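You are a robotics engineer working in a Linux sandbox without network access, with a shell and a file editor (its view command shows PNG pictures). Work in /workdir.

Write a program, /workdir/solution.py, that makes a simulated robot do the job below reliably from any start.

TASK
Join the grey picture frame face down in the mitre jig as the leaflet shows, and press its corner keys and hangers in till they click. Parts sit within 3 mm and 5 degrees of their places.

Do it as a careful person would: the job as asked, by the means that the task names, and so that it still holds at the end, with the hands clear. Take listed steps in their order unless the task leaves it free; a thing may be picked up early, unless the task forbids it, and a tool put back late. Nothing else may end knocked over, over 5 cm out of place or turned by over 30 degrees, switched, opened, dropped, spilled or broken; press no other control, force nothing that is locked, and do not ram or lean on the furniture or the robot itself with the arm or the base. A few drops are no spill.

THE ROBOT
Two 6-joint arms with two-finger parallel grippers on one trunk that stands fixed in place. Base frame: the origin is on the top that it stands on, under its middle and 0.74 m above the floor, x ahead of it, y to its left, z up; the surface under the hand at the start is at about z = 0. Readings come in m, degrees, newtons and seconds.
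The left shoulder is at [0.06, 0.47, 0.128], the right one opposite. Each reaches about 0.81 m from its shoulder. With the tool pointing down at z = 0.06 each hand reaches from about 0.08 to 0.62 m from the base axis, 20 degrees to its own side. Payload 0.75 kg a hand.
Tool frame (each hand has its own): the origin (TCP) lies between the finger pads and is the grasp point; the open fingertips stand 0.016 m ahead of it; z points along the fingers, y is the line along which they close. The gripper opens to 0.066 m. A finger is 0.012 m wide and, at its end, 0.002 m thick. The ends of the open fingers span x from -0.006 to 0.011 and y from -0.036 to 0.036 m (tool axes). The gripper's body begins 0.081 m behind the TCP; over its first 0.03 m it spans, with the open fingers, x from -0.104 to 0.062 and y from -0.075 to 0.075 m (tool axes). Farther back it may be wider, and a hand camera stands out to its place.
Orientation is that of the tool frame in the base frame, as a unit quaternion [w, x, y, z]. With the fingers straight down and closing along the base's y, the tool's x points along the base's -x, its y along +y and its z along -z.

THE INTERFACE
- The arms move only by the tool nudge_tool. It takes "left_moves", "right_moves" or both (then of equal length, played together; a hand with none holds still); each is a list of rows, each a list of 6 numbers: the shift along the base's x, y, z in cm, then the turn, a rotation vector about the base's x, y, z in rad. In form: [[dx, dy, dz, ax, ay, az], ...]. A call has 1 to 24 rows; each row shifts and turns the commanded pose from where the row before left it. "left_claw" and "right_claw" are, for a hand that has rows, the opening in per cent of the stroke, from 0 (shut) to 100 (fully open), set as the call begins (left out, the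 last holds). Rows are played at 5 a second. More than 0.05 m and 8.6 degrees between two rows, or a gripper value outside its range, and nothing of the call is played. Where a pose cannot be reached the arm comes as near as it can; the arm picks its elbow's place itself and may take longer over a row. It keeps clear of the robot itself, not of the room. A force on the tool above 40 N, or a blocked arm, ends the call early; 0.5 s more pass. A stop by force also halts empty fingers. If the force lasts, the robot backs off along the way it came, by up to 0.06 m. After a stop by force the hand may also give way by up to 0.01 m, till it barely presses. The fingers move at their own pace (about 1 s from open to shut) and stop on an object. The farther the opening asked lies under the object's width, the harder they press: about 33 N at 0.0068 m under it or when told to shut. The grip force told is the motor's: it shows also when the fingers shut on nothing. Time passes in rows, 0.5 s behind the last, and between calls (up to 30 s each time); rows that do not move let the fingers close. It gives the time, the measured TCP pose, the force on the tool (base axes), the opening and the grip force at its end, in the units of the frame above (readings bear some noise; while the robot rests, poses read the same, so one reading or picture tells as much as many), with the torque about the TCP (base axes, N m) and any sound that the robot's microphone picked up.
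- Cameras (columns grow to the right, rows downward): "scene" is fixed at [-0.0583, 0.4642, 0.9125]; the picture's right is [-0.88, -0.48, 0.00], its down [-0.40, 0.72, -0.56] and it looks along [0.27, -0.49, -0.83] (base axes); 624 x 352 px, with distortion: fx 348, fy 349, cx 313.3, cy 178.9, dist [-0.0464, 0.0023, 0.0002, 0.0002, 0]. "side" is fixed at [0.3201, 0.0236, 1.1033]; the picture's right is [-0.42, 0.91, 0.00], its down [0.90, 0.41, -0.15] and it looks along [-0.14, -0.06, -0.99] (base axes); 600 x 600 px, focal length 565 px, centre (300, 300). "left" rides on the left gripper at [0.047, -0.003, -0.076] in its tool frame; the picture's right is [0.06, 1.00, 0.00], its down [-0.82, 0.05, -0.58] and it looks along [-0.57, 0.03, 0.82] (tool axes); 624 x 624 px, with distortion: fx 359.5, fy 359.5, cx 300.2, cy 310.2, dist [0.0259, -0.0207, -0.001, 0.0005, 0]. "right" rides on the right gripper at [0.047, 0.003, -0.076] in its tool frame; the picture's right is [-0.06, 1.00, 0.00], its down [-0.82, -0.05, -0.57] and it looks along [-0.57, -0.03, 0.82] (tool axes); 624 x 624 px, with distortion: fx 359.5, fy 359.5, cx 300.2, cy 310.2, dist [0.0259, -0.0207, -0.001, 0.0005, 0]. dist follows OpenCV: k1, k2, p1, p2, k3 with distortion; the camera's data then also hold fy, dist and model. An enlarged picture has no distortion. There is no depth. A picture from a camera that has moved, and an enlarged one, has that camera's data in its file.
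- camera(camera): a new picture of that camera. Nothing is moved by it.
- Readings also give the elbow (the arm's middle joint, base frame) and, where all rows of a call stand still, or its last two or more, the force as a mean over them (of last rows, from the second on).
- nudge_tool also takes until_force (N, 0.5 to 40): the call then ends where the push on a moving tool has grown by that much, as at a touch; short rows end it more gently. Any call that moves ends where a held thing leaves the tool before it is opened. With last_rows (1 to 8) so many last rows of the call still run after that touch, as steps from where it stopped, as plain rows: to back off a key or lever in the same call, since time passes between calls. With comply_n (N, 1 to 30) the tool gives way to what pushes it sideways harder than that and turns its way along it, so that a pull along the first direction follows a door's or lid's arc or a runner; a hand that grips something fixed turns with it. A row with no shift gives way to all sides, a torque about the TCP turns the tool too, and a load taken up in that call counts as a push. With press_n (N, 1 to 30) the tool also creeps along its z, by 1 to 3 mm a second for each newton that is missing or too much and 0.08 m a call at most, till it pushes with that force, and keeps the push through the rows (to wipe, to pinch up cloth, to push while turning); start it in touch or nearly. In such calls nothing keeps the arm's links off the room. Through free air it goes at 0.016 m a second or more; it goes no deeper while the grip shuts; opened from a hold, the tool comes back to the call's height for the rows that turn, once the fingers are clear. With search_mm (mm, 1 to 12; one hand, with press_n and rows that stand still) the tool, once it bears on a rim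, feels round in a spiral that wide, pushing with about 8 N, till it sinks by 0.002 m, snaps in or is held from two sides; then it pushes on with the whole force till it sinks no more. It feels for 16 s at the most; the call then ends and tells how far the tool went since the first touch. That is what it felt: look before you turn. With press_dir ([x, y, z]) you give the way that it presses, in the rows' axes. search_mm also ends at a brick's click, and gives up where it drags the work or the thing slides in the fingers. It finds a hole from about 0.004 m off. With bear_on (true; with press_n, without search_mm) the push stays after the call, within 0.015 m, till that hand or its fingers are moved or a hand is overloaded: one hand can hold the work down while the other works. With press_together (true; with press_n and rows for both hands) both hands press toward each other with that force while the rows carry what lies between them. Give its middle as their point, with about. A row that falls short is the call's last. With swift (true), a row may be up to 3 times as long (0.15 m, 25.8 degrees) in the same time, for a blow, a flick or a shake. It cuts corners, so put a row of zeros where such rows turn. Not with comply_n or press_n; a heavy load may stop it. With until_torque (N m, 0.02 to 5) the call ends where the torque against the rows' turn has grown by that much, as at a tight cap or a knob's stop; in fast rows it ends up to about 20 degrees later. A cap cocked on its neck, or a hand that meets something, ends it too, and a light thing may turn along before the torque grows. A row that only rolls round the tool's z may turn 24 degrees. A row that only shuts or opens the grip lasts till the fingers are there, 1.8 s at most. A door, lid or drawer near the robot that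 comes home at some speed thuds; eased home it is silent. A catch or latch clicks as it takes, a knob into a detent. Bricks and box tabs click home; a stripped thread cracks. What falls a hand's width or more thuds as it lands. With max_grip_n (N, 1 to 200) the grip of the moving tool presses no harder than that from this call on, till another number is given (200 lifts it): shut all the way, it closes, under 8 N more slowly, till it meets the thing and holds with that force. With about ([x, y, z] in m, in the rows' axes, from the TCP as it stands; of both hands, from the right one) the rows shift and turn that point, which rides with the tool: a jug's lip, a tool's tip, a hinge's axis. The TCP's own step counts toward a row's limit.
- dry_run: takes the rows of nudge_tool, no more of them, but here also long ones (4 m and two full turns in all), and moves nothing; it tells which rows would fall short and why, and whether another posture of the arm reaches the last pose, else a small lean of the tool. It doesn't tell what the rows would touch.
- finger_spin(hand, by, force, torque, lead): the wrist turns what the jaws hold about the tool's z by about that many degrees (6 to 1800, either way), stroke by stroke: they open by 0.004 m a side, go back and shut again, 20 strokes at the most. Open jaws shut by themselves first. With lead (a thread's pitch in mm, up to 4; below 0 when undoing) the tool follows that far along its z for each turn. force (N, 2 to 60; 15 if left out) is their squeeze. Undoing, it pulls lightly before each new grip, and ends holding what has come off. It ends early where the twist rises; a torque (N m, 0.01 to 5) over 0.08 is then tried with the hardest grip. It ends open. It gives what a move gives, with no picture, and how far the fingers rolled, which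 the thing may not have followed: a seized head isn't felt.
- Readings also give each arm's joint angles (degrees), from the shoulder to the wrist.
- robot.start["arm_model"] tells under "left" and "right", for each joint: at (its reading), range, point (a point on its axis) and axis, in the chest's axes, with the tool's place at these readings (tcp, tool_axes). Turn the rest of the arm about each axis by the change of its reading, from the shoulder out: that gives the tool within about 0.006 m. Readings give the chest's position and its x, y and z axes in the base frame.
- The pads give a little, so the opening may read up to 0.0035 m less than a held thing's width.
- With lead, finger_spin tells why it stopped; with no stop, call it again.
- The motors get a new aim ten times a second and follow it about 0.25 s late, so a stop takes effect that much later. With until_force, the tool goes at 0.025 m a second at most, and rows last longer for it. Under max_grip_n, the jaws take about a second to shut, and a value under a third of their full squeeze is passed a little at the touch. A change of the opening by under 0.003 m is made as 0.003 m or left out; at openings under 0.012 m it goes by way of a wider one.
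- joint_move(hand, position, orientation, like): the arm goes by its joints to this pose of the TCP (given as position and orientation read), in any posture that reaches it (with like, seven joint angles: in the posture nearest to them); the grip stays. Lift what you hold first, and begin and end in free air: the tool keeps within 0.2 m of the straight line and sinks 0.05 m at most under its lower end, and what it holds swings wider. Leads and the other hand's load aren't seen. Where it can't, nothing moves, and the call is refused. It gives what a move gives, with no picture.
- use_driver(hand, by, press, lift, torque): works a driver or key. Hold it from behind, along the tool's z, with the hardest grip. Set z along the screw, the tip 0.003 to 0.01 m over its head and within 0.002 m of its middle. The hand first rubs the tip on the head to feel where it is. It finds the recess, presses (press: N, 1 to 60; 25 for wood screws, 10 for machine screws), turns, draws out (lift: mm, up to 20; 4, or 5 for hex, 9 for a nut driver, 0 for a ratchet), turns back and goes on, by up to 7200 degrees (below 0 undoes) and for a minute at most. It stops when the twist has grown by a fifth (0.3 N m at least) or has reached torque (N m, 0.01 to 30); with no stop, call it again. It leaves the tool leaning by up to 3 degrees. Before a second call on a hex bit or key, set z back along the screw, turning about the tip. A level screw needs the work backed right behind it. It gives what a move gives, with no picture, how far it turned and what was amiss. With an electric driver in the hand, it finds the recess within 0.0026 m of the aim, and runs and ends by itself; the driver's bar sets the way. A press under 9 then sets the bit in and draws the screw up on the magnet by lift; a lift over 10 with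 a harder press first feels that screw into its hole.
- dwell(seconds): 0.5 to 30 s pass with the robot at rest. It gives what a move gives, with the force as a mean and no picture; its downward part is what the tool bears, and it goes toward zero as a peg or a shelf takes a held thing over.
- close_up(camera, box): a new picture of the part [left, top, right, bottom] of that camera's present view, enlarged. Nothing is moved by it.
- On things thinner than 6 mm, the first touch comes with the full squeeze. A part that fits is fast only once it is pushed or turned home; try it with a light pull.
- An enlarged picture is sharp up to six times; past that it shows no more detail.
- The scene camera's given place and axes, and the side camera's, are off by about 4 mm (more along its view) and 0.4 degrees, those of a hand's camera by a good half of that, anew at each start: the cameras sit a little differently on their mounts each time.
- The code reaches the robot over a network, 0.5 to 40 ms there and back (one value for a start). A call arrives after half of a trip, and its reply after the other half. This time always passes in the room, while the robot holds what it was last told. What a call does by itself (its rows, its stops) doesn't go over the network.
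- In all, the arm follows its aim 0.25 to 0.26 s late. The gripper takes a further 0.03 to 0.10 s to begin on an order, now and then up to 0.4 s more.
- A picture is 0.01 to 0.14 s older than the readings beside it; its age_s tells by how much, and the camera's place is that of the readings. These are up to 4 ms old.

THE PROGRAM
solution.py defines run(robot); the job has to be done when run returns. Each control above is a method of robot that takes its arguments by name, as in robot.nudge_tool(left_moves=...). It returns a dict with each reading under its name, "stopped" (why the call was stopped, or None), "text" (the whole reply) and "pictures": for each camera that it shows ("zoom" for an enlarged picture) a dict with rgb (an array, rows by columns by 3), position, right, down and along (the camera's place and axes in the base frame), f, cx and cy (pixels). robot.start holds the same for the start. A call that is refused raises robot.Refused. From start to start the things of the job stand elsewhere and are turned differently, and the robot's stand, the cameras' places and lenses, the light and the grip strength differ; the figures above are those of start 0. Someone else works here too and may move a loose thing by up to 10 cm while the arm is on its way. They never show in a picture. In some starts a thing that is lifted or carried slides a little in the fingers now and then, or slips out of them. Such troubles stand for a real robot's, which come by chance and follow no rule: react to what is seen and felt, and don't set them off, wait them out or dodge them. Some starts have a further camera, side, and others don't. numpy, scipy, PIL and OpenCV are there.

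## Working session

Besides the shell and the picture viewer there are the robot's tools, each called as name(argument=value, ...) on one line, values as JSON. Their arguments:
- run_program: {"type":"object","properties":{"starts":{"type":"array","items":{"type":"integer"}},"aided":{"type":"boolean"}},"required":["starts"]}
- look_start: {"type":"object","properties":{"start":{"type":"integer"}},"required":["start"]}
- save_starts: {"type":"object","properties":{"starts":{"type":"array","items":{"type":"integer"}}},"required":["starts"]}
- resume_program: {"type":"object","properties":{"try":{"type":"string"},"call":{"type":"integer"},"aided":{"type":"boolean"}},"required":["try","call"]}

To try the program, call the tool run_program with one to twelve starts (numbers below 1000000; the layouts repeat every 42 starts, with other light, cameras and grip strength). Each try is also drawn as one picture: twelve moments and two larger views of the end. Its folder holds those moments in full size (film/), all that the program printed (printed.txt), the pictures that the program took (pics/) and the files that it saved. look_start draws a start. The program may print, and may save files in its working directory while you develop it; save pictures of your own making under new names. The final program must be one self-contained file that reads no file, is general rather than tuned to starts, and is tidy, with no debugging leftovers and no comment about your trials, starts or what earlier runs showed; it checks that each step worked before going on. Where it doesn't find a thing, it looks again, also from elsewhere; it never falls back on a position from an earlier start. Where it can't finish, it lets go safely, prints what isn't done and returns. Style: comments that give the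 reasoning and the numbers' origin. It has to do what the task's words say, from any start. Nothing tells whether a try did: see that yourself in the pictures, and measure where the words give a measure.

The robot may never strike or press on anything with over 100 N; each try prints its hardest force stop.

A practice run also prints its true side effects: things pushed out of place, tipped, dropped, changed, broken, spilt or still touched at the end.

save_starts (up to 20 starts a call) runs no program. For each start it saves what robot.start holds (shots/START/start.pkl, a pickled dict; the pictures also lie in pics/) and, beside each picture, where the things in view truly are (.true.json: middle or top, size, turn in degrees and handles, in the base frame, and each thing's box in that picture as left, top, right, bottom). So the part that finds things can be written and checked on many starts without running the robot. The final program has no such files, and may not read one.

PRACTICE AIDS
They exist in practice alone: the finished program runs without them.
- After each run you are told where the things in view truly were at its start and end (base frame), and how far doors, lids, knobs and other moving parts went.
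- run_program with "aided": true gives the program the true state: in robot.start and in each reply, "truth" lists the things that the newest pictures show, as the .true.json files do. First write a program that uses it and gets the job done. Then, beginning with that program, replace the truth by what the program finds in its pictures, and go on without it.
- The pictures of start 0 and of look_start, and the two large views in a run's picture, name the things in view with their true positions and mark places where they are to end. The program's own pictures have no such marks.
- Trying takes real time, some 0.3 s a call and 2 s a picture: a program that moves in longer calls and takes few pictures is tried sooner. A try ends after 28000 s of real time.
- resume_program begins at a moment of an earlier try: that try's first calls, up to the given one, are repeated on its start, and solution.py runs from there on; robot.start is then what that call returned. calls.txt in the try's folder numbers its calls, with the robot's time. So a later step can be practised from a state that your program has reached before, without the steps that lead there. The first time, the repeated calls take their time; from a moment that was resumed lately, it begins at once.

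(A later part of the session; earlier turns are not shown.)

View /workdir/dev/m.png

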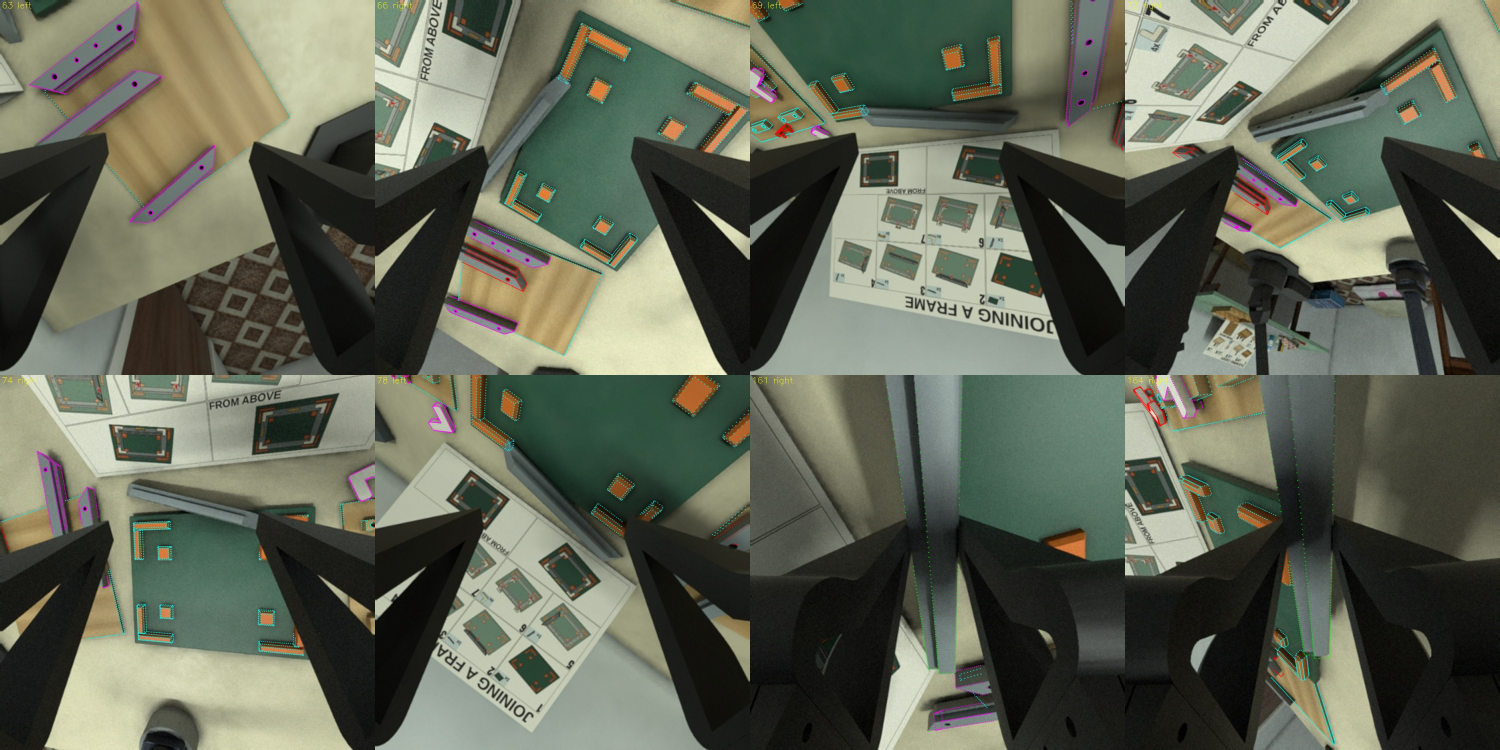

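```bash
cd /workdir; ls; wc -l src/*; ls dev; cat build.py
```

```text
build.py
dev
pics
runs
shots
solution.py
src
src_022
src_025
src_028
src_030
src_032
src_old
start0
    94 src/10_geometry.py
   104 src/20_shapes.py
    84 src/25_models.py
   186 src/30_vision.py
    67 src/40_chain.py
    90 src/45_calibration.py
    49 src/47_relief.py
   256 src/50_arm.py
    94 src/55_search.py
   336 src/60_bench.py
   125 src/70_planning.py
   461 src/80_job.py
  1946 total
__pycache__
dbg.py
e_grem.py
e_job.py
e_key.py
e_noise.py
e_noise2.py
e_noise3.py
e_noise4.py
e_settle.py
e_survey.py
ed.py
head.py
hm.pkl
jigviews.pkl
k.txt
kin.pkl
lib0.py
log.py
m.png
m2.png
m3.png
mont.py
off.py
p1.py
p10.py
p11.py
p2.py
p3.py
p4.py
p5.py
p6.py
p7.py
p8.py
p9.py
plan.txt
plot.py
rect.py
replay.py
s.py
s1.png
s2.png
sheet.py
show.py
slip2.py
slips.py
sol022.py
stat.pkl
sum.py
t1.py
t2.py
t3.py
t4.py
t_aim.py
t_band.py
t_bias.py
t_cal.py
t_cal2.py
t_col.py
t_crop.py
t_disc.py
t_fin.py
t_fin2.py
t_fin3.py
t_fin4.py
t_fin5.py
t_fr.py
t_fr2.py
t_hm.py
t_id.py
t_id2.py
t_id3.py
t_id4.py
t_jig.py
t_jig2.py
t_jig3.py
t_k4.py
t_kf.py
t_kf2.py
t_kin.py
t_kin2.py
t_kin3.py
t_lead.py
t_lead2.py
t_lm.py
t_load.py
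t_load2.py
t_look.py
t_obs.py
t_own.py
t_parts.py
t_parts2.py
t_plan.py
t_reach.py
t_rest.py
t_settle.py
t_stat.py
t_track.py
t_z.py
tab.py
tune.py
v.py
x_search.py
import sys,glob,re
src=''.join(open(f).read() for f in sorted(glob.glob('/workdir/src/*.py')))
if len(sys.argv)>1:
    src+='\n\n'+open('/workdir/dev/head.py').read()+open('/workdir/dev/'+sys.argv[1]+'.py').read()
else:
    src=''.join(l for l in src.splitlines(True) if not l.rstrip().endswith('#DBG'))
compile(src,'solution.py','exec'); open('/workdir/solution.py','w').write(src); print(len(src.splitlines()),'lines')
```

```bash
cd /workdir; cat src/10_geometry* src/20_shapes* src/25_models* src/30_vision*
```

```text
import itertools

import cv2
import numpy as np
from scipy.linalg import block_diag
from scipy.spatial import ConvexHull
from scipy.spatial.transform import Rotation

MM = 1e-3
DEG = np.pi / 180
X, Y, Z = np.eye(3)


class Trouble(Exception):
    """A step did not work; the job looks again and takes it up from what it finds."""


# ----------------------------------------------------------------------------- rigid motions
# A pose is a 4 x 4 matrix. A small change of it is (shift, rotation vector) in its own frame.

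def norm(v):
    return np.linalg.norm(v, axis=-1)


def unit(v):
    return v / norm(v)[..., None]


def rot(vector):
    return cv2.Rodrigues(np.asarray(vector, float))[0]


def about(axis, angles):
    """Rotation matrices about one axis, for an array of angles."""
    K, angles = skew(axis), np.asarray(angles)[..., None, None]
    return np.eye(3) + np.sin(angles) * K + (1 - np.cos(angles)) * (K @ K)


def rotvec(matrix):
    return Rotation.from_matrix(matrix[:3, :3]).as_rotvec()


def angle(matrix):
    return np.arccos(np.clip((np.trace(matrix[:3, :3]) - 1) / 2, -1, 1))


def pose(position=(0, 0, 0), rotation=np.eye(3)):
    T = np.zeros(np.broadcast_shapes(np.shape(position)[:-1], rotation.shape[:-2]) + (4, 4))
    T[..., :3, :3], T[..., :3, 3], T[..., 3, 3] = rotation, position, 1
    return T


def placed(x, y, z, yaw=0):
    """A level pose, from millimetres and degrees."""
    return pose(np.array([x, y, z]) * MM, about(Z, yaw * DEG))


def inv(T):
    return pose(-T[:3, :3].T @ T[:3, 3], T[:3, :3].T)


def apply(T, points):
    points = np.asarray(points)
    return points @ T[..., :3, :3].swapaxes(-1, -2) + (T[..., None, :3, 3] if T.ndim > 2 else T[:3, 3])


def shifted(T, shift):
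    return pose(T[..., :3, 3] + shift, T[..., :3, :3])


def motion(change):
    return pose(change[:3], rot(change[3:]))


def difference(T, reference):
    """The change that takes reference to T."""
    D = inv(reference) @ T
    return np.r_[D[:3, 3], rotvec(D)]


def skew(v):
    return np.array([[0, -v[2], v[1]], [v[2], 0, -v[0]], [-v[1], v[0], 0]])


def adjoint(T):
    """Carries a small change from T's own frame to the frame that T is given in."""
    R = T[:3, :3]
    return np.block([[R, skew(T[:3, 3]) @ R], [np.zeros((3, 3)), R]])


def spread(shift, turn, frame=np.eye(4)):
    """Covariance of a pose that is unsure by so many mm and degrees along and about frame's axes."""
    A = adjoint(frame) * np.r_[np.ones(3) * shift * MM, np.ones(3) * turn * DEG]
    return A @ A.T


# ----------------------------------------------------------------------------- shapes

class Shape:
    """A union of convex solids (in mm), with points strung along its edges to match to pictures.

    The bulk solids hide things and are in the way like the others, but their edges aren't used."""

    def __init__(self, solids, spacing, holes=(), bulk=()):
        self.solids = [np.asarray(s, float) * MM for s in (*solids, *bulk)]
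        self.count, self.faces, rows = len(solids), [], []
        for index, corners in enumerate(self.solids):
            hull = ConvexHull(corners)
            self.faces.append(np.unique(hull.equations.round(7), axis=0))
            for i, j in ((i, j) for i, near in enumerate(hull.neighbors) for j in near if i < j):
                n1, n2 = hull.equations[[i, j], :3]
                if n1 @ n2 < 0.9999 and index < self.count:
                    a, b = corners[np.intersect1d(hull.simplices[i], hull.simplices[j])]
                    count = max(1, round(norm(b - a) / (spacing * MM)))
                    rows += [[*(a + (b - a) * (k + 0.5) / count), *unit(b - a), *n1, *n2]
                             for k in range(count)]
        self.planes = np.vstack(self.faces)
        self.first = np.cumsum([0] + [len(f) for f in self.faces[:-1]])
        self.corners = np.vstack(self.solids)
        self.middle = (self.corners.min(0) + self.corners.max(0)) / 2
        self.radius = norm(self.corners - self.middle).max()
        self.holes = np.reshape([place for place, _ in holes], (-1, 3)) * MM
        rows = np.array(rows)
        rims = [[(x + radius * np.cos(a)) * MM, (y + radius * np.sin(a)) * MM, z * MM,
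                 -np.sin(a), np.cos(a), 0, *Z, -np.cos(a), -np.sin(a), 0]
                for (x, y, z), radius in holes for a in np.arange(20) * np.pi / 10]
        rows = np.vstack([rows[self._real_edges(rows)], *rims])
        self.points, self.tangents, self.n1, self.n2 = np.split(rows, 4, axis=1)
        # The facets that stand for a round surface show only where they form the outline.
        self.smooth = (self.n1 * self.n2).sum(1) > np.cos(25 * DEG)
        self.rim = np.arange(len(rows)) >= len(rows) - len(rims)

    def _real_edges(self, rows):
        """Drops edge points buried in another solid, and seams where two solids lie flush."""
        points, tangents, n1, n2 = np.split(rows, 4, axis=1)
        keep = self.distance(points) > -0.01 * MM
        for own, other in ((n1, n2), (n2, n1)):
            onward = np.cross(tangents, own)
            beyond = points + 0.3 * MM * onward * np.sign((onward * other).sum(1))[:, None]
            keep &= ~((self.distance(beyond - 0.01 * MM * own) < 0)
                      & (self.distance(beyond + 0.01 * MM * own) > 0))
        once = np.unique(points.round(5), axis=0, return_index=True)[1]
        return keep & np.isin(np.arange(len(rows)), once)

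    def distance(self, points):
        """Signed distance from the surface; beside an edge it errs on the near side."""
        heights = points @ self.planes[:, :3].T + self.planes[:, 3]
        return np.maximum.reduceat(heights, self.first, axis=-1).min(-1)

    def edges(self, eye, outline=False):
        """The edge points that show to the eye (or only the outline and the holes), and their way outward."""
        sight = unit(eye - self.points)
        f1, f2 = (sight * self.n1).sum(1), (sight * self.n2).sum(1)
        plain = (np.maximum(f1, f2) > 0.02) & ((f1 * f2 < 0) | ~(self.smooth | outline))
        index = np.flatnonzero(np.where(self.rim, f1 > 0.1, plain))
        index = index[~self.hides(eye, self.points[index])]
        across = unit(np.cross(self.tangents[index], sight[index]))
        across *= np.where((across * (self.n1 * ~self.rim[:, None] + self.n2)[index]).sum(1) < 0, -1, 1)[:, None]
        if outline:
            beside = self.points[index] + 0.4 * MM * across
            free = self.rim[index] | ~self.hides(eye, eye + 2 * (beside - eye), bulk=False)
            index, across = index[free], across[free]
        return index, across

    def hides(self, eye, points, bulk=True):
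        """Which points have the shape between themselves and the eye."""
        sight = points - eye
        hidden = norm(np.cross(unit(sight), self.middle - eye)) < self.radius + 2 * MM
        if hidden.any():
            height = self.planes[:, :3] @ eye + self.planes[:, 3] + 0.05 * MM
            slope = sight[hidden] @ self.planes[:, :3].T + 1e-12
            crossing = -height / slope
            enter = np.maximum.reduceat(np.where(slope < 0, crossing, 0), self.first, axis=1)
            leave = np.minimum.reduceat(np.where(slope > 0, crossing, 1), self.first, axis=1)
            met = np.maximum(enter, 0) < np.minimum(leave, 1)
            hidden[hidden] = met[:, :None if bulk else self.count].any(1)
        return hidden


def box(x, y, z):
    return list(itertools.product(x, y, z))


def prism(outline, z):
    return [(x, y, h) for x, y in outline for h in z]


def turned(x, y, profile):
    """A round solid about a vertical line; profile lists (radius, z)."""
    return [(x + r * np.cos(a), y + r * np.sin(a), z)
            for r, z in profile for a in np.arange(16) * np.pi / 8]


def rounded(width, depth, r):
    """The outline of a rectangle from the origin, with round corners."""
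    centres = (width - r, depth - r), (r, depth - r), (r, r), (width - r, r)
    return [(x + r * np.cos(a), y + r * np.sin(a))
            for k, (x, y) in enumerate(centres) for a in (k + np.arange(5) / 4) * np.pi / 2]


# ----------------------------------------------------------------------------- the things
# All sizes are in mm, measured by fitting these shapes to enlarged pictures of the things.

SIGNS = list(itertools.product((1, -1), (1, -1)))


def moulding(length, drilled):
    """x runs along it, y towards the rebate, and z = 0 is its back, where the holes are."""
    def mitred(y0, y1):
        return [(s * (length / 2 - 14 - y), y) for s in (1, -1) for y in (y0, y1)]
    holes = [((s * (length / 2 - 36), -3, 0), 3.75) for s in (1, -1)]
    holes += [((s * 16, -3, 0), 2.7) for s in (1, -1) if drilled]
    return Shape([prism(mitred(-14, 8), (-20, 0)), prism(mitred(8, 14), (-20, -8))], 2.5, holes)


def stop(x, y, top):
    """One of the jig's orange stops; its chamfer leads a moulding in from 2.5 mm off."""
    (x0, x1), (y0, y1) = sorted(x), sorted(y)
    return box(x, y, (14, top - 4)) + box((x0 + 2.5, x1 - 2.5), (y0 + 2.5, y1 - 2.5), (top,))


JIG = Shape([s for a, b in SIGNS for s in (stop((a * 90.4, a * 102.4), (b * 70.4, b * 132.4), 27),
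                                           stop((a * 40.4, a * 90.4), (b * 120.4, b * 132.4), 27),
                                           stop((a * 39.4, a * 61.4), (b * 69.4, b * 91.4), 24))],
            3, bulk=[box((-115, 115), (-145, 145), (0, 14))])

# The leaflet's steps 2 to 5: name, shape, and place in the jig, with the long edge outward.
MOULDINGS = [("drilled long moulding", moulding(240, True), placed(76, 0, 34, 90)),
             ("plain long moulding", moulding(240, False), placed(-76, 0, 34, -90)),
             ("drilled short moulding", moulding(180, True), placed(0, 106, 34, 180)),
             ("plain short moulding", moulding(180, False), placed(0, -106, 34, 0))]

# A key's origin is its outer corner, a hanger's its middle; z = 0 rests on the frame's back.
# The key's edges are bevelled, so its outline is that of a body 0.45 mm thinner each way.
KEY_PINS, HANGER_PINS = np.array([(32, 7, 0), (7, 32, 0)]), np.array([(16, 0, 0), (-16, 0, 0)])
KEY = Shape([prism(rounded(39, 14, 3.75), (0.45, 8.55)), prism(rounded(14, 39, 3.75), (0.45, 8.55)),
             *(turned(x, y, [(3.45, 0.45), (3.45, -6.2), (2.5, -8.7)]) for x, y, _ in KEY_PINS)], 1.3)
HANGER = Shape([box((-21, 21), (-4.8, 4.8), (6.25, 8.3)),
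                *(box((s * 21, s * 11.2), (-4.8, 4.8), (0, 6.25)) for s in (1, -1)),
                *(turned(x, y, [(2.4, 0), (2.4, -6.1), (1.3, -8.6)]) for x, y, _ in HANGER_PINS)], 1.2)

MOULDING_BOARD = Shape([box((-135, 135), (-125, 125), (0, 6))], 4)
KEY_BLOCKS, HANGER_BLOCKS = list(itertools.product((8, -72), (57.5, -38))), [(80.5, 55), (80.5, -40)]
FITTINGS_BOARD = Shape(
    [box((-115, 115), (-100, 100), (0, 6)),
     *(box((x - 24, x + 24), (y - 24, y + 24), (6, 17)) for x, y in KEY_BLOCKS),
     *(box((x - 7, x + 7), (y - 24, y + 24), (6, 17)) for x, y in HANGER_BLOCKS)], 3,
    [*(((x + s, y + s, 17), 4.2) for x, y in KEY_BLOCKS for s in (12.5, -12.5)),
     *(((x, y + s, 17), 3.2) for x, y in HANGER_BLOCKS for s in (16, -16))])

# The leaflet's origin is the middle of its foot; it leans back by 30 degrees.
LEAFLET = Shape([[(x + back, y, z) for x, z in ((0, 1), (152, 265)) for back in (0, 2) for y in (-210, 210)]], 6)

# The robot's own standing parts, in the base frame: the camera pole's foot and the arms' bases.
STANDS = Shape([turned(0, 0, [(55, 0), (55, 45), (35, 130)]),
                *(turned(60, y, profile) for y in (470, -470)
                  for profile in ([(110, 0), (110, 15)], [(65, 0), (65, 190)]))], 20)

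# The hand's frame has the tool's axes, and its origin midway between the two fingertips.
TIP = placed(3, 0, 16)
STROKE = 66 * MM
# The cameras' given places in the tool's frame.
MOUNTS = {"left": pose(np.array([47, -2.8, -76]) * MM, rot(np.array([-28.08, -26.44, 83.63]) * DEG)),
          "right": pose(np.array([47, 2.8, -76]) * MM, rot(np.array([-26.88, -28.54, 90.22]) * DEG))}


def finger(side):
    """A wedge, 10 mm wide at its tip; side is the sign of its y."""
    def section(back):
        return box((-5 - 0.357 * back, 5 + 0.196 * back),
                   (side * 0.098 * back, side * (1.66 + 0.448 * back)), (-back,))
    across = side * 6, side * 33
    return section(0) + section(66), box((-25, 20), across, (-54,)) + box((-28, 30), across, (-66, -84))


def fingers(opening):
    return [np.add(solid, (0, side * opening / MM / 2, 0)) for side in (1, -1) for solid in finger(side)]


# The rest of the hand: the fingers' rail, the camera, the housing opposite it, and the wrist.
HAND_BODY = [box((-30, 28), (-75, 75), (-97, -118)), box((35, 59), (-14, 14), (-84, -110)),
             box((-107, -30), (-24, 24), (-108, -150)), box((-38, 32), (-35, 35), (-118, -240))]


# ----------------------------------------------------------------------------- pictures

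# Brightness, red over green and green over blue. Taken of logarithms, a shadow only shifts the
# first, and a colour cast only shifts the other two.
TONES = np.float32([[1 / 3, 1 / 3, 1 / 3], [1, -1, 0], [0, 1, -1]])

# The least and the greatest tones of each colour, less those of the table top in the same camera.
COLOURS = {"orange": ((-1.6, 0.38, -9), (9, 9, 9)),
           "wood": ((-1.3, 0.035, 0.02), (9, 0.3, 9)),
           "grey": ((-1.5, -0.135, -0.22), (9, -0.06, -0.11)),
           "white": ((-0.9, -0.06, -0.15), (9, 0.02, -0.055)),
           "brass": ((-2.2, 0.01, 0.45), (9, 0.44, 9))}


class View:
    """A picture, freed of lens distortion."""

    def __init__(self, picture):
        rgb = picture["rgb"]
        self.f = picture["f"]
        self.centre = np.array([picture["cx"], picture["cy"]]) - 0.5
        self.valid = np.ones(rgb.shape[:2], np.uint8)
        if "dist" in picture:
            given, wanted = (np.array([[self.f, 0, self.centre[0]], [0, fy, self.centre[1]], [0, 0, 1]])
                             for fy in (picture["fy"], self.f))
            maps = cv2.initUndistortRectifyMap(given, np.asarray(picture["dist"]), None, wanted,
                                               rgb.shape[1::-1], cv2.CV_32FC1)
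            rgb = cv2.remap(rgb, *maps, cv2.INTER_CUBIC, borderMode=cv2.BORDER_REPLICATE)
            self.valid = cv2.remap(self.valid, *maps, cv2.INTER_NEAREST)
        self.rgb = rgb
        axes = np.array([picture["right"], picture["down"], picture["along"]]).T
        self.pose = pose(picture["position"], Rotation.from_matrix(axes).as_matrix())
        self.soft = cv2.GaussianBlur(rgb.astype(np.float32), (0, 0), 0.7) + 8
        self.tones = cv2.transform(np.log(self.soft), TONES)
        self.table, self.masks = None, {}

    def mask(self, colour):
        """From 0 to 1, how surely each pixel has the colour."""
        if colour not in self.masks:
            tones = cv2.GaussianBlur(self.tones, (0, 0), 0.8) - self.table
            least, most = np.float32(COLOURS[colour])
            inside = (np.minimum(tones - least, most - tones) / np.float32([0.3, 0.03, 0.04])).min(2)
            self.masks[colour] = cv2.GaussianBlur(np.clip(inside + 0.5, 0, 1), (0, 0), 0.8)
        return self.masks[colour]

    def project(self, points):
        """Pixels of points given in the camera's frame."""
        return np.clip(points[..., :2] / np.maximum(points[..., 2:], 1e-3) * self.f + self.centre, -2e4, 2e4)

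    def rays(self, pixels):
        flat = (np.asarray(pixels, float) - self.centre) / self.f
        return np.concatenate([flat, np.ones_like(flat[..., :1])], -1)

    def shows(self, pixels):
        return sample(self.valid, np.r_[pixels, [(0, 0)]][:, None], cv2.INTER_NEAREST)[:-1, 0] > 0

    def silhouette(self, solids, T, grow=0):
        """The pixels covered by convex solids that stand at T in the camera's frame."""
        image = np.zeros_like(self.valid)
        for corners in solids:
            points = apply(T, corners)
            points = points[points[:, 2] > 0.005]
            if len(points) > 2:
                outline = cv2.convexHull((self.project(points) * 8).round().astype(np.int32))
                cv2.fillConvexPoly(image, outline, 1, shift=3)
        return cv2.dilate(image, np.ones((2 * grow + 1,) * 2)) > 0


def sample(image, pixels, how=cv2.INTER_LINEAR, border=cv2.BORDER_CONSTANT):
    return cv2.remap(image, pixels.astype(np.float32), None, how, borderMode=border)


def visible_edges(view, shape, T, covers=(), outline=False):
    """The edge points of shape, at T in the camera's frame, that the picture should show.

    Gives their numbers, their pixels, and the edges' normals in the picture, pointing outward."""
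    index, across = shape.edges(inv(T)[:3, 3], outline)
    points = apply(T, shape.points[index])
    seen = (points[:, 2] > 0.02) & view.shows(view.project(points))
    # Drawn 4 mm nearer, the points aren't hidden by what they rest on if the pose is a little off.
    for other, place in covers:
        back = inv(place)
        seen[seen] = ~other.hides(back[:3, 3], apply(back, (points - 4 * MM * unit(points))[seen]))
    index, across = index[seen], across[seen]
    pixels, ahead, outside = (view.project(apply(T, shape.points[index] + 1e-5 * step))
                              for step in (0, shape.tangents[index], across))
    normals = unit((ahead - pixels)[:, ::-1] * [1, -1] + 1e-12)
    normals *= np.where((normals * (outside - pixels)).sum(1) < 0, -1, 1)[:, None]
    return index, pixels, normals


def edge_candidates(view, pixels, normals, rim, reach, mask):
    """Offsets and weights of the picture's edges along each normal.

    On a hole's rim only steps into the dark count; elsewhere, with a mask, only steps out of it."""
    steps = np.arange(-reach - 1, reach + 2, dtype=float)
    line = pixels[:, None] + steps[:, None] * normals[:, None]
    sideways = (normals[:, ::-1] * [1, -1])[:, None]

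    def along(image):
        return sum(sample(image, line + s * sideways, border=cv2.BORDER_REPLICATE) for s in (-1.5, 0, 1.5)) / 3
    profile = along(view.soft)
    change = (np.gradient(profile, axis=1) / profile) @ TONES.T
    # Hue counts double: shadows have none. 0.012 a pixel is about three times the grain.
    strength = np.sqrt(change ** 2 @ np.float32([1, 4, 4])) / 0.012
    strength[rim] = np.maximum(-change[rim, :, 0], 0) / 0.03
    # An edge lies where the plain values change fastest, not their logarithms.
    steep = strength * profile.mean(2)
    if mask is not None:
        steep[~rim] = strength[~rim] = np.maximum(-np.gradient(along(mask), axis=1), 0)[~rim] / 0.02
    before, here, after, strength = steep[:, :-2], steep[:, 1:-1], steep[:, 2:], strength[:, 1:-1]
    peak = (here > before) & (here >= after) & (strength > 1)
    peak &= sample(view.valid, line[:, 1:-1], cv2.INTER_NEAREST) > 0
    offsets = steps[1:-1] + 0.5 * (after - before) / np.maximum(2 * here - before - after, 1e-6) * peak
    weights = peak * strength ** 2 / (strength ** 2 + 9)
    best = np.argsort(-weights, axis=1)[:, :6]
    return np.take_along_axis(offsets, best, 1), np.take_along_axis(weights, best, 1)


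class Fit:
    """A shape's pose in the camera's frame, its covariance, and how well the edges agree."""

    def __init__(self, T, cov, score=0.0, count=0):
        self.T, self.cov, self.score, self.count = T, cov, score, count


def edge_motion(view, T, points, normals):
    """How many pixels each edge point moves along its normal for a small change of the pose T."""
    inside = apply(T, points)
    pull = np.c_[normals, -(normals * inside[:, :2]).sum(1) / inside[:, 2]] * view.f / inside[:, 2:]
    pull = pull @ T[:3, :3]
    return np.c_[pull, np.cross(points, pull)]


def fit_edges(view, shape, prior, cov, covers=(), mask=None, widest=99):
    """Moves shape from its prior pose onto the picture's edges.

    Each point looks for its edge in a band as wide as the prior is unsure of it, and the bands
    narrow down to a pixel. While they are wide, only the holes and the colour mask's outline are used."""
    T, stiffness = prior, np.linalg.inv(cov)
    index, _, normals = visible_edges(view, shape, T, covers)
    if len(index) < 8:
        return Fit(T, cov)
    J = edge_motion(view, T, shape.points[index], normals)
    unsure = np.sqrt(((J @ cov) * J).sum(1).mean())
    widest = np.clip(unsure, 2, widest)
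    for band in np.geomspace(widest, 0.5, 2 + int(1.5 * np.log2(widest))):
        coarse = mask is not None and band > 2
        index, pixels, normals = visible_edges(view, shape, T, covers, coarse)
        if len(index) < 8:
            return Fit(T, cov)
        J = edge_motion(view, T, shape.points[index], normals)
        width = np.hypot(0.9, band * np.sqrt(((J @ cov) * J).sum(1)) / unsure)
        offsets, weights = edge_candidates(view, pixels, normals, shape.rim[index],
                                           int(min(2.5 * width.max() + 2, 90)), mask if coarse else None)
        # Neighbouring points err alike, so all of them count as some sixty independent ones.
        share = 1 / apply(T, shape.points[index])[:, 2]
        share /= share.sum()
        trust = share * min(len(index), 60) / (0.25 + 0.1 * width ** 2)
        away, change = difference(T, prior), np.zeros(6)
        for _ in range(8):
            match = weights * np.exp(-0.5 * ((offsets - (J @ change)[:, None]) / width[:, None]) ** 2)
            total = match.sum(1) + 1e-9
            goal = (match * offsets).sum(1) / total
            weighted = J.T * (trust * total / (total + 0.15))
            info = weighted @ J
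            change = np.linalg.solve(info + stiffness, weighted @ goal - stiffness @ away)
        T = T @ motion(change)
    return Fit(T, np.linalg.inv(info + stiffness), share @ match.max(1), len(index))


def best_fit(view, shape, covers, tries):
    """Fits from several beginnings (handicap, prior, covariance, mask, widest band), the likeliest first.

    Highlights and dark faces can mislead a free fit, so it has to win by its handicap."""
    fits = []
    for handicap, prior, cov, mask, widest in tries:
        if fits and max(fit.score for _, fit in fits) > 0.85 - handicap:
            break
        fit = fit_edges(view, shape, prior, cov, covers, mask, widest)
        fit.attempt = len(fits)
        fits.append((fit.score - handicap, fit))
    say('     tries', ' '.join('%.2f' % fit.score for _, fit in fits))  #DBG
    return max(fits, key=lambda pair: pair[0])[1]
```

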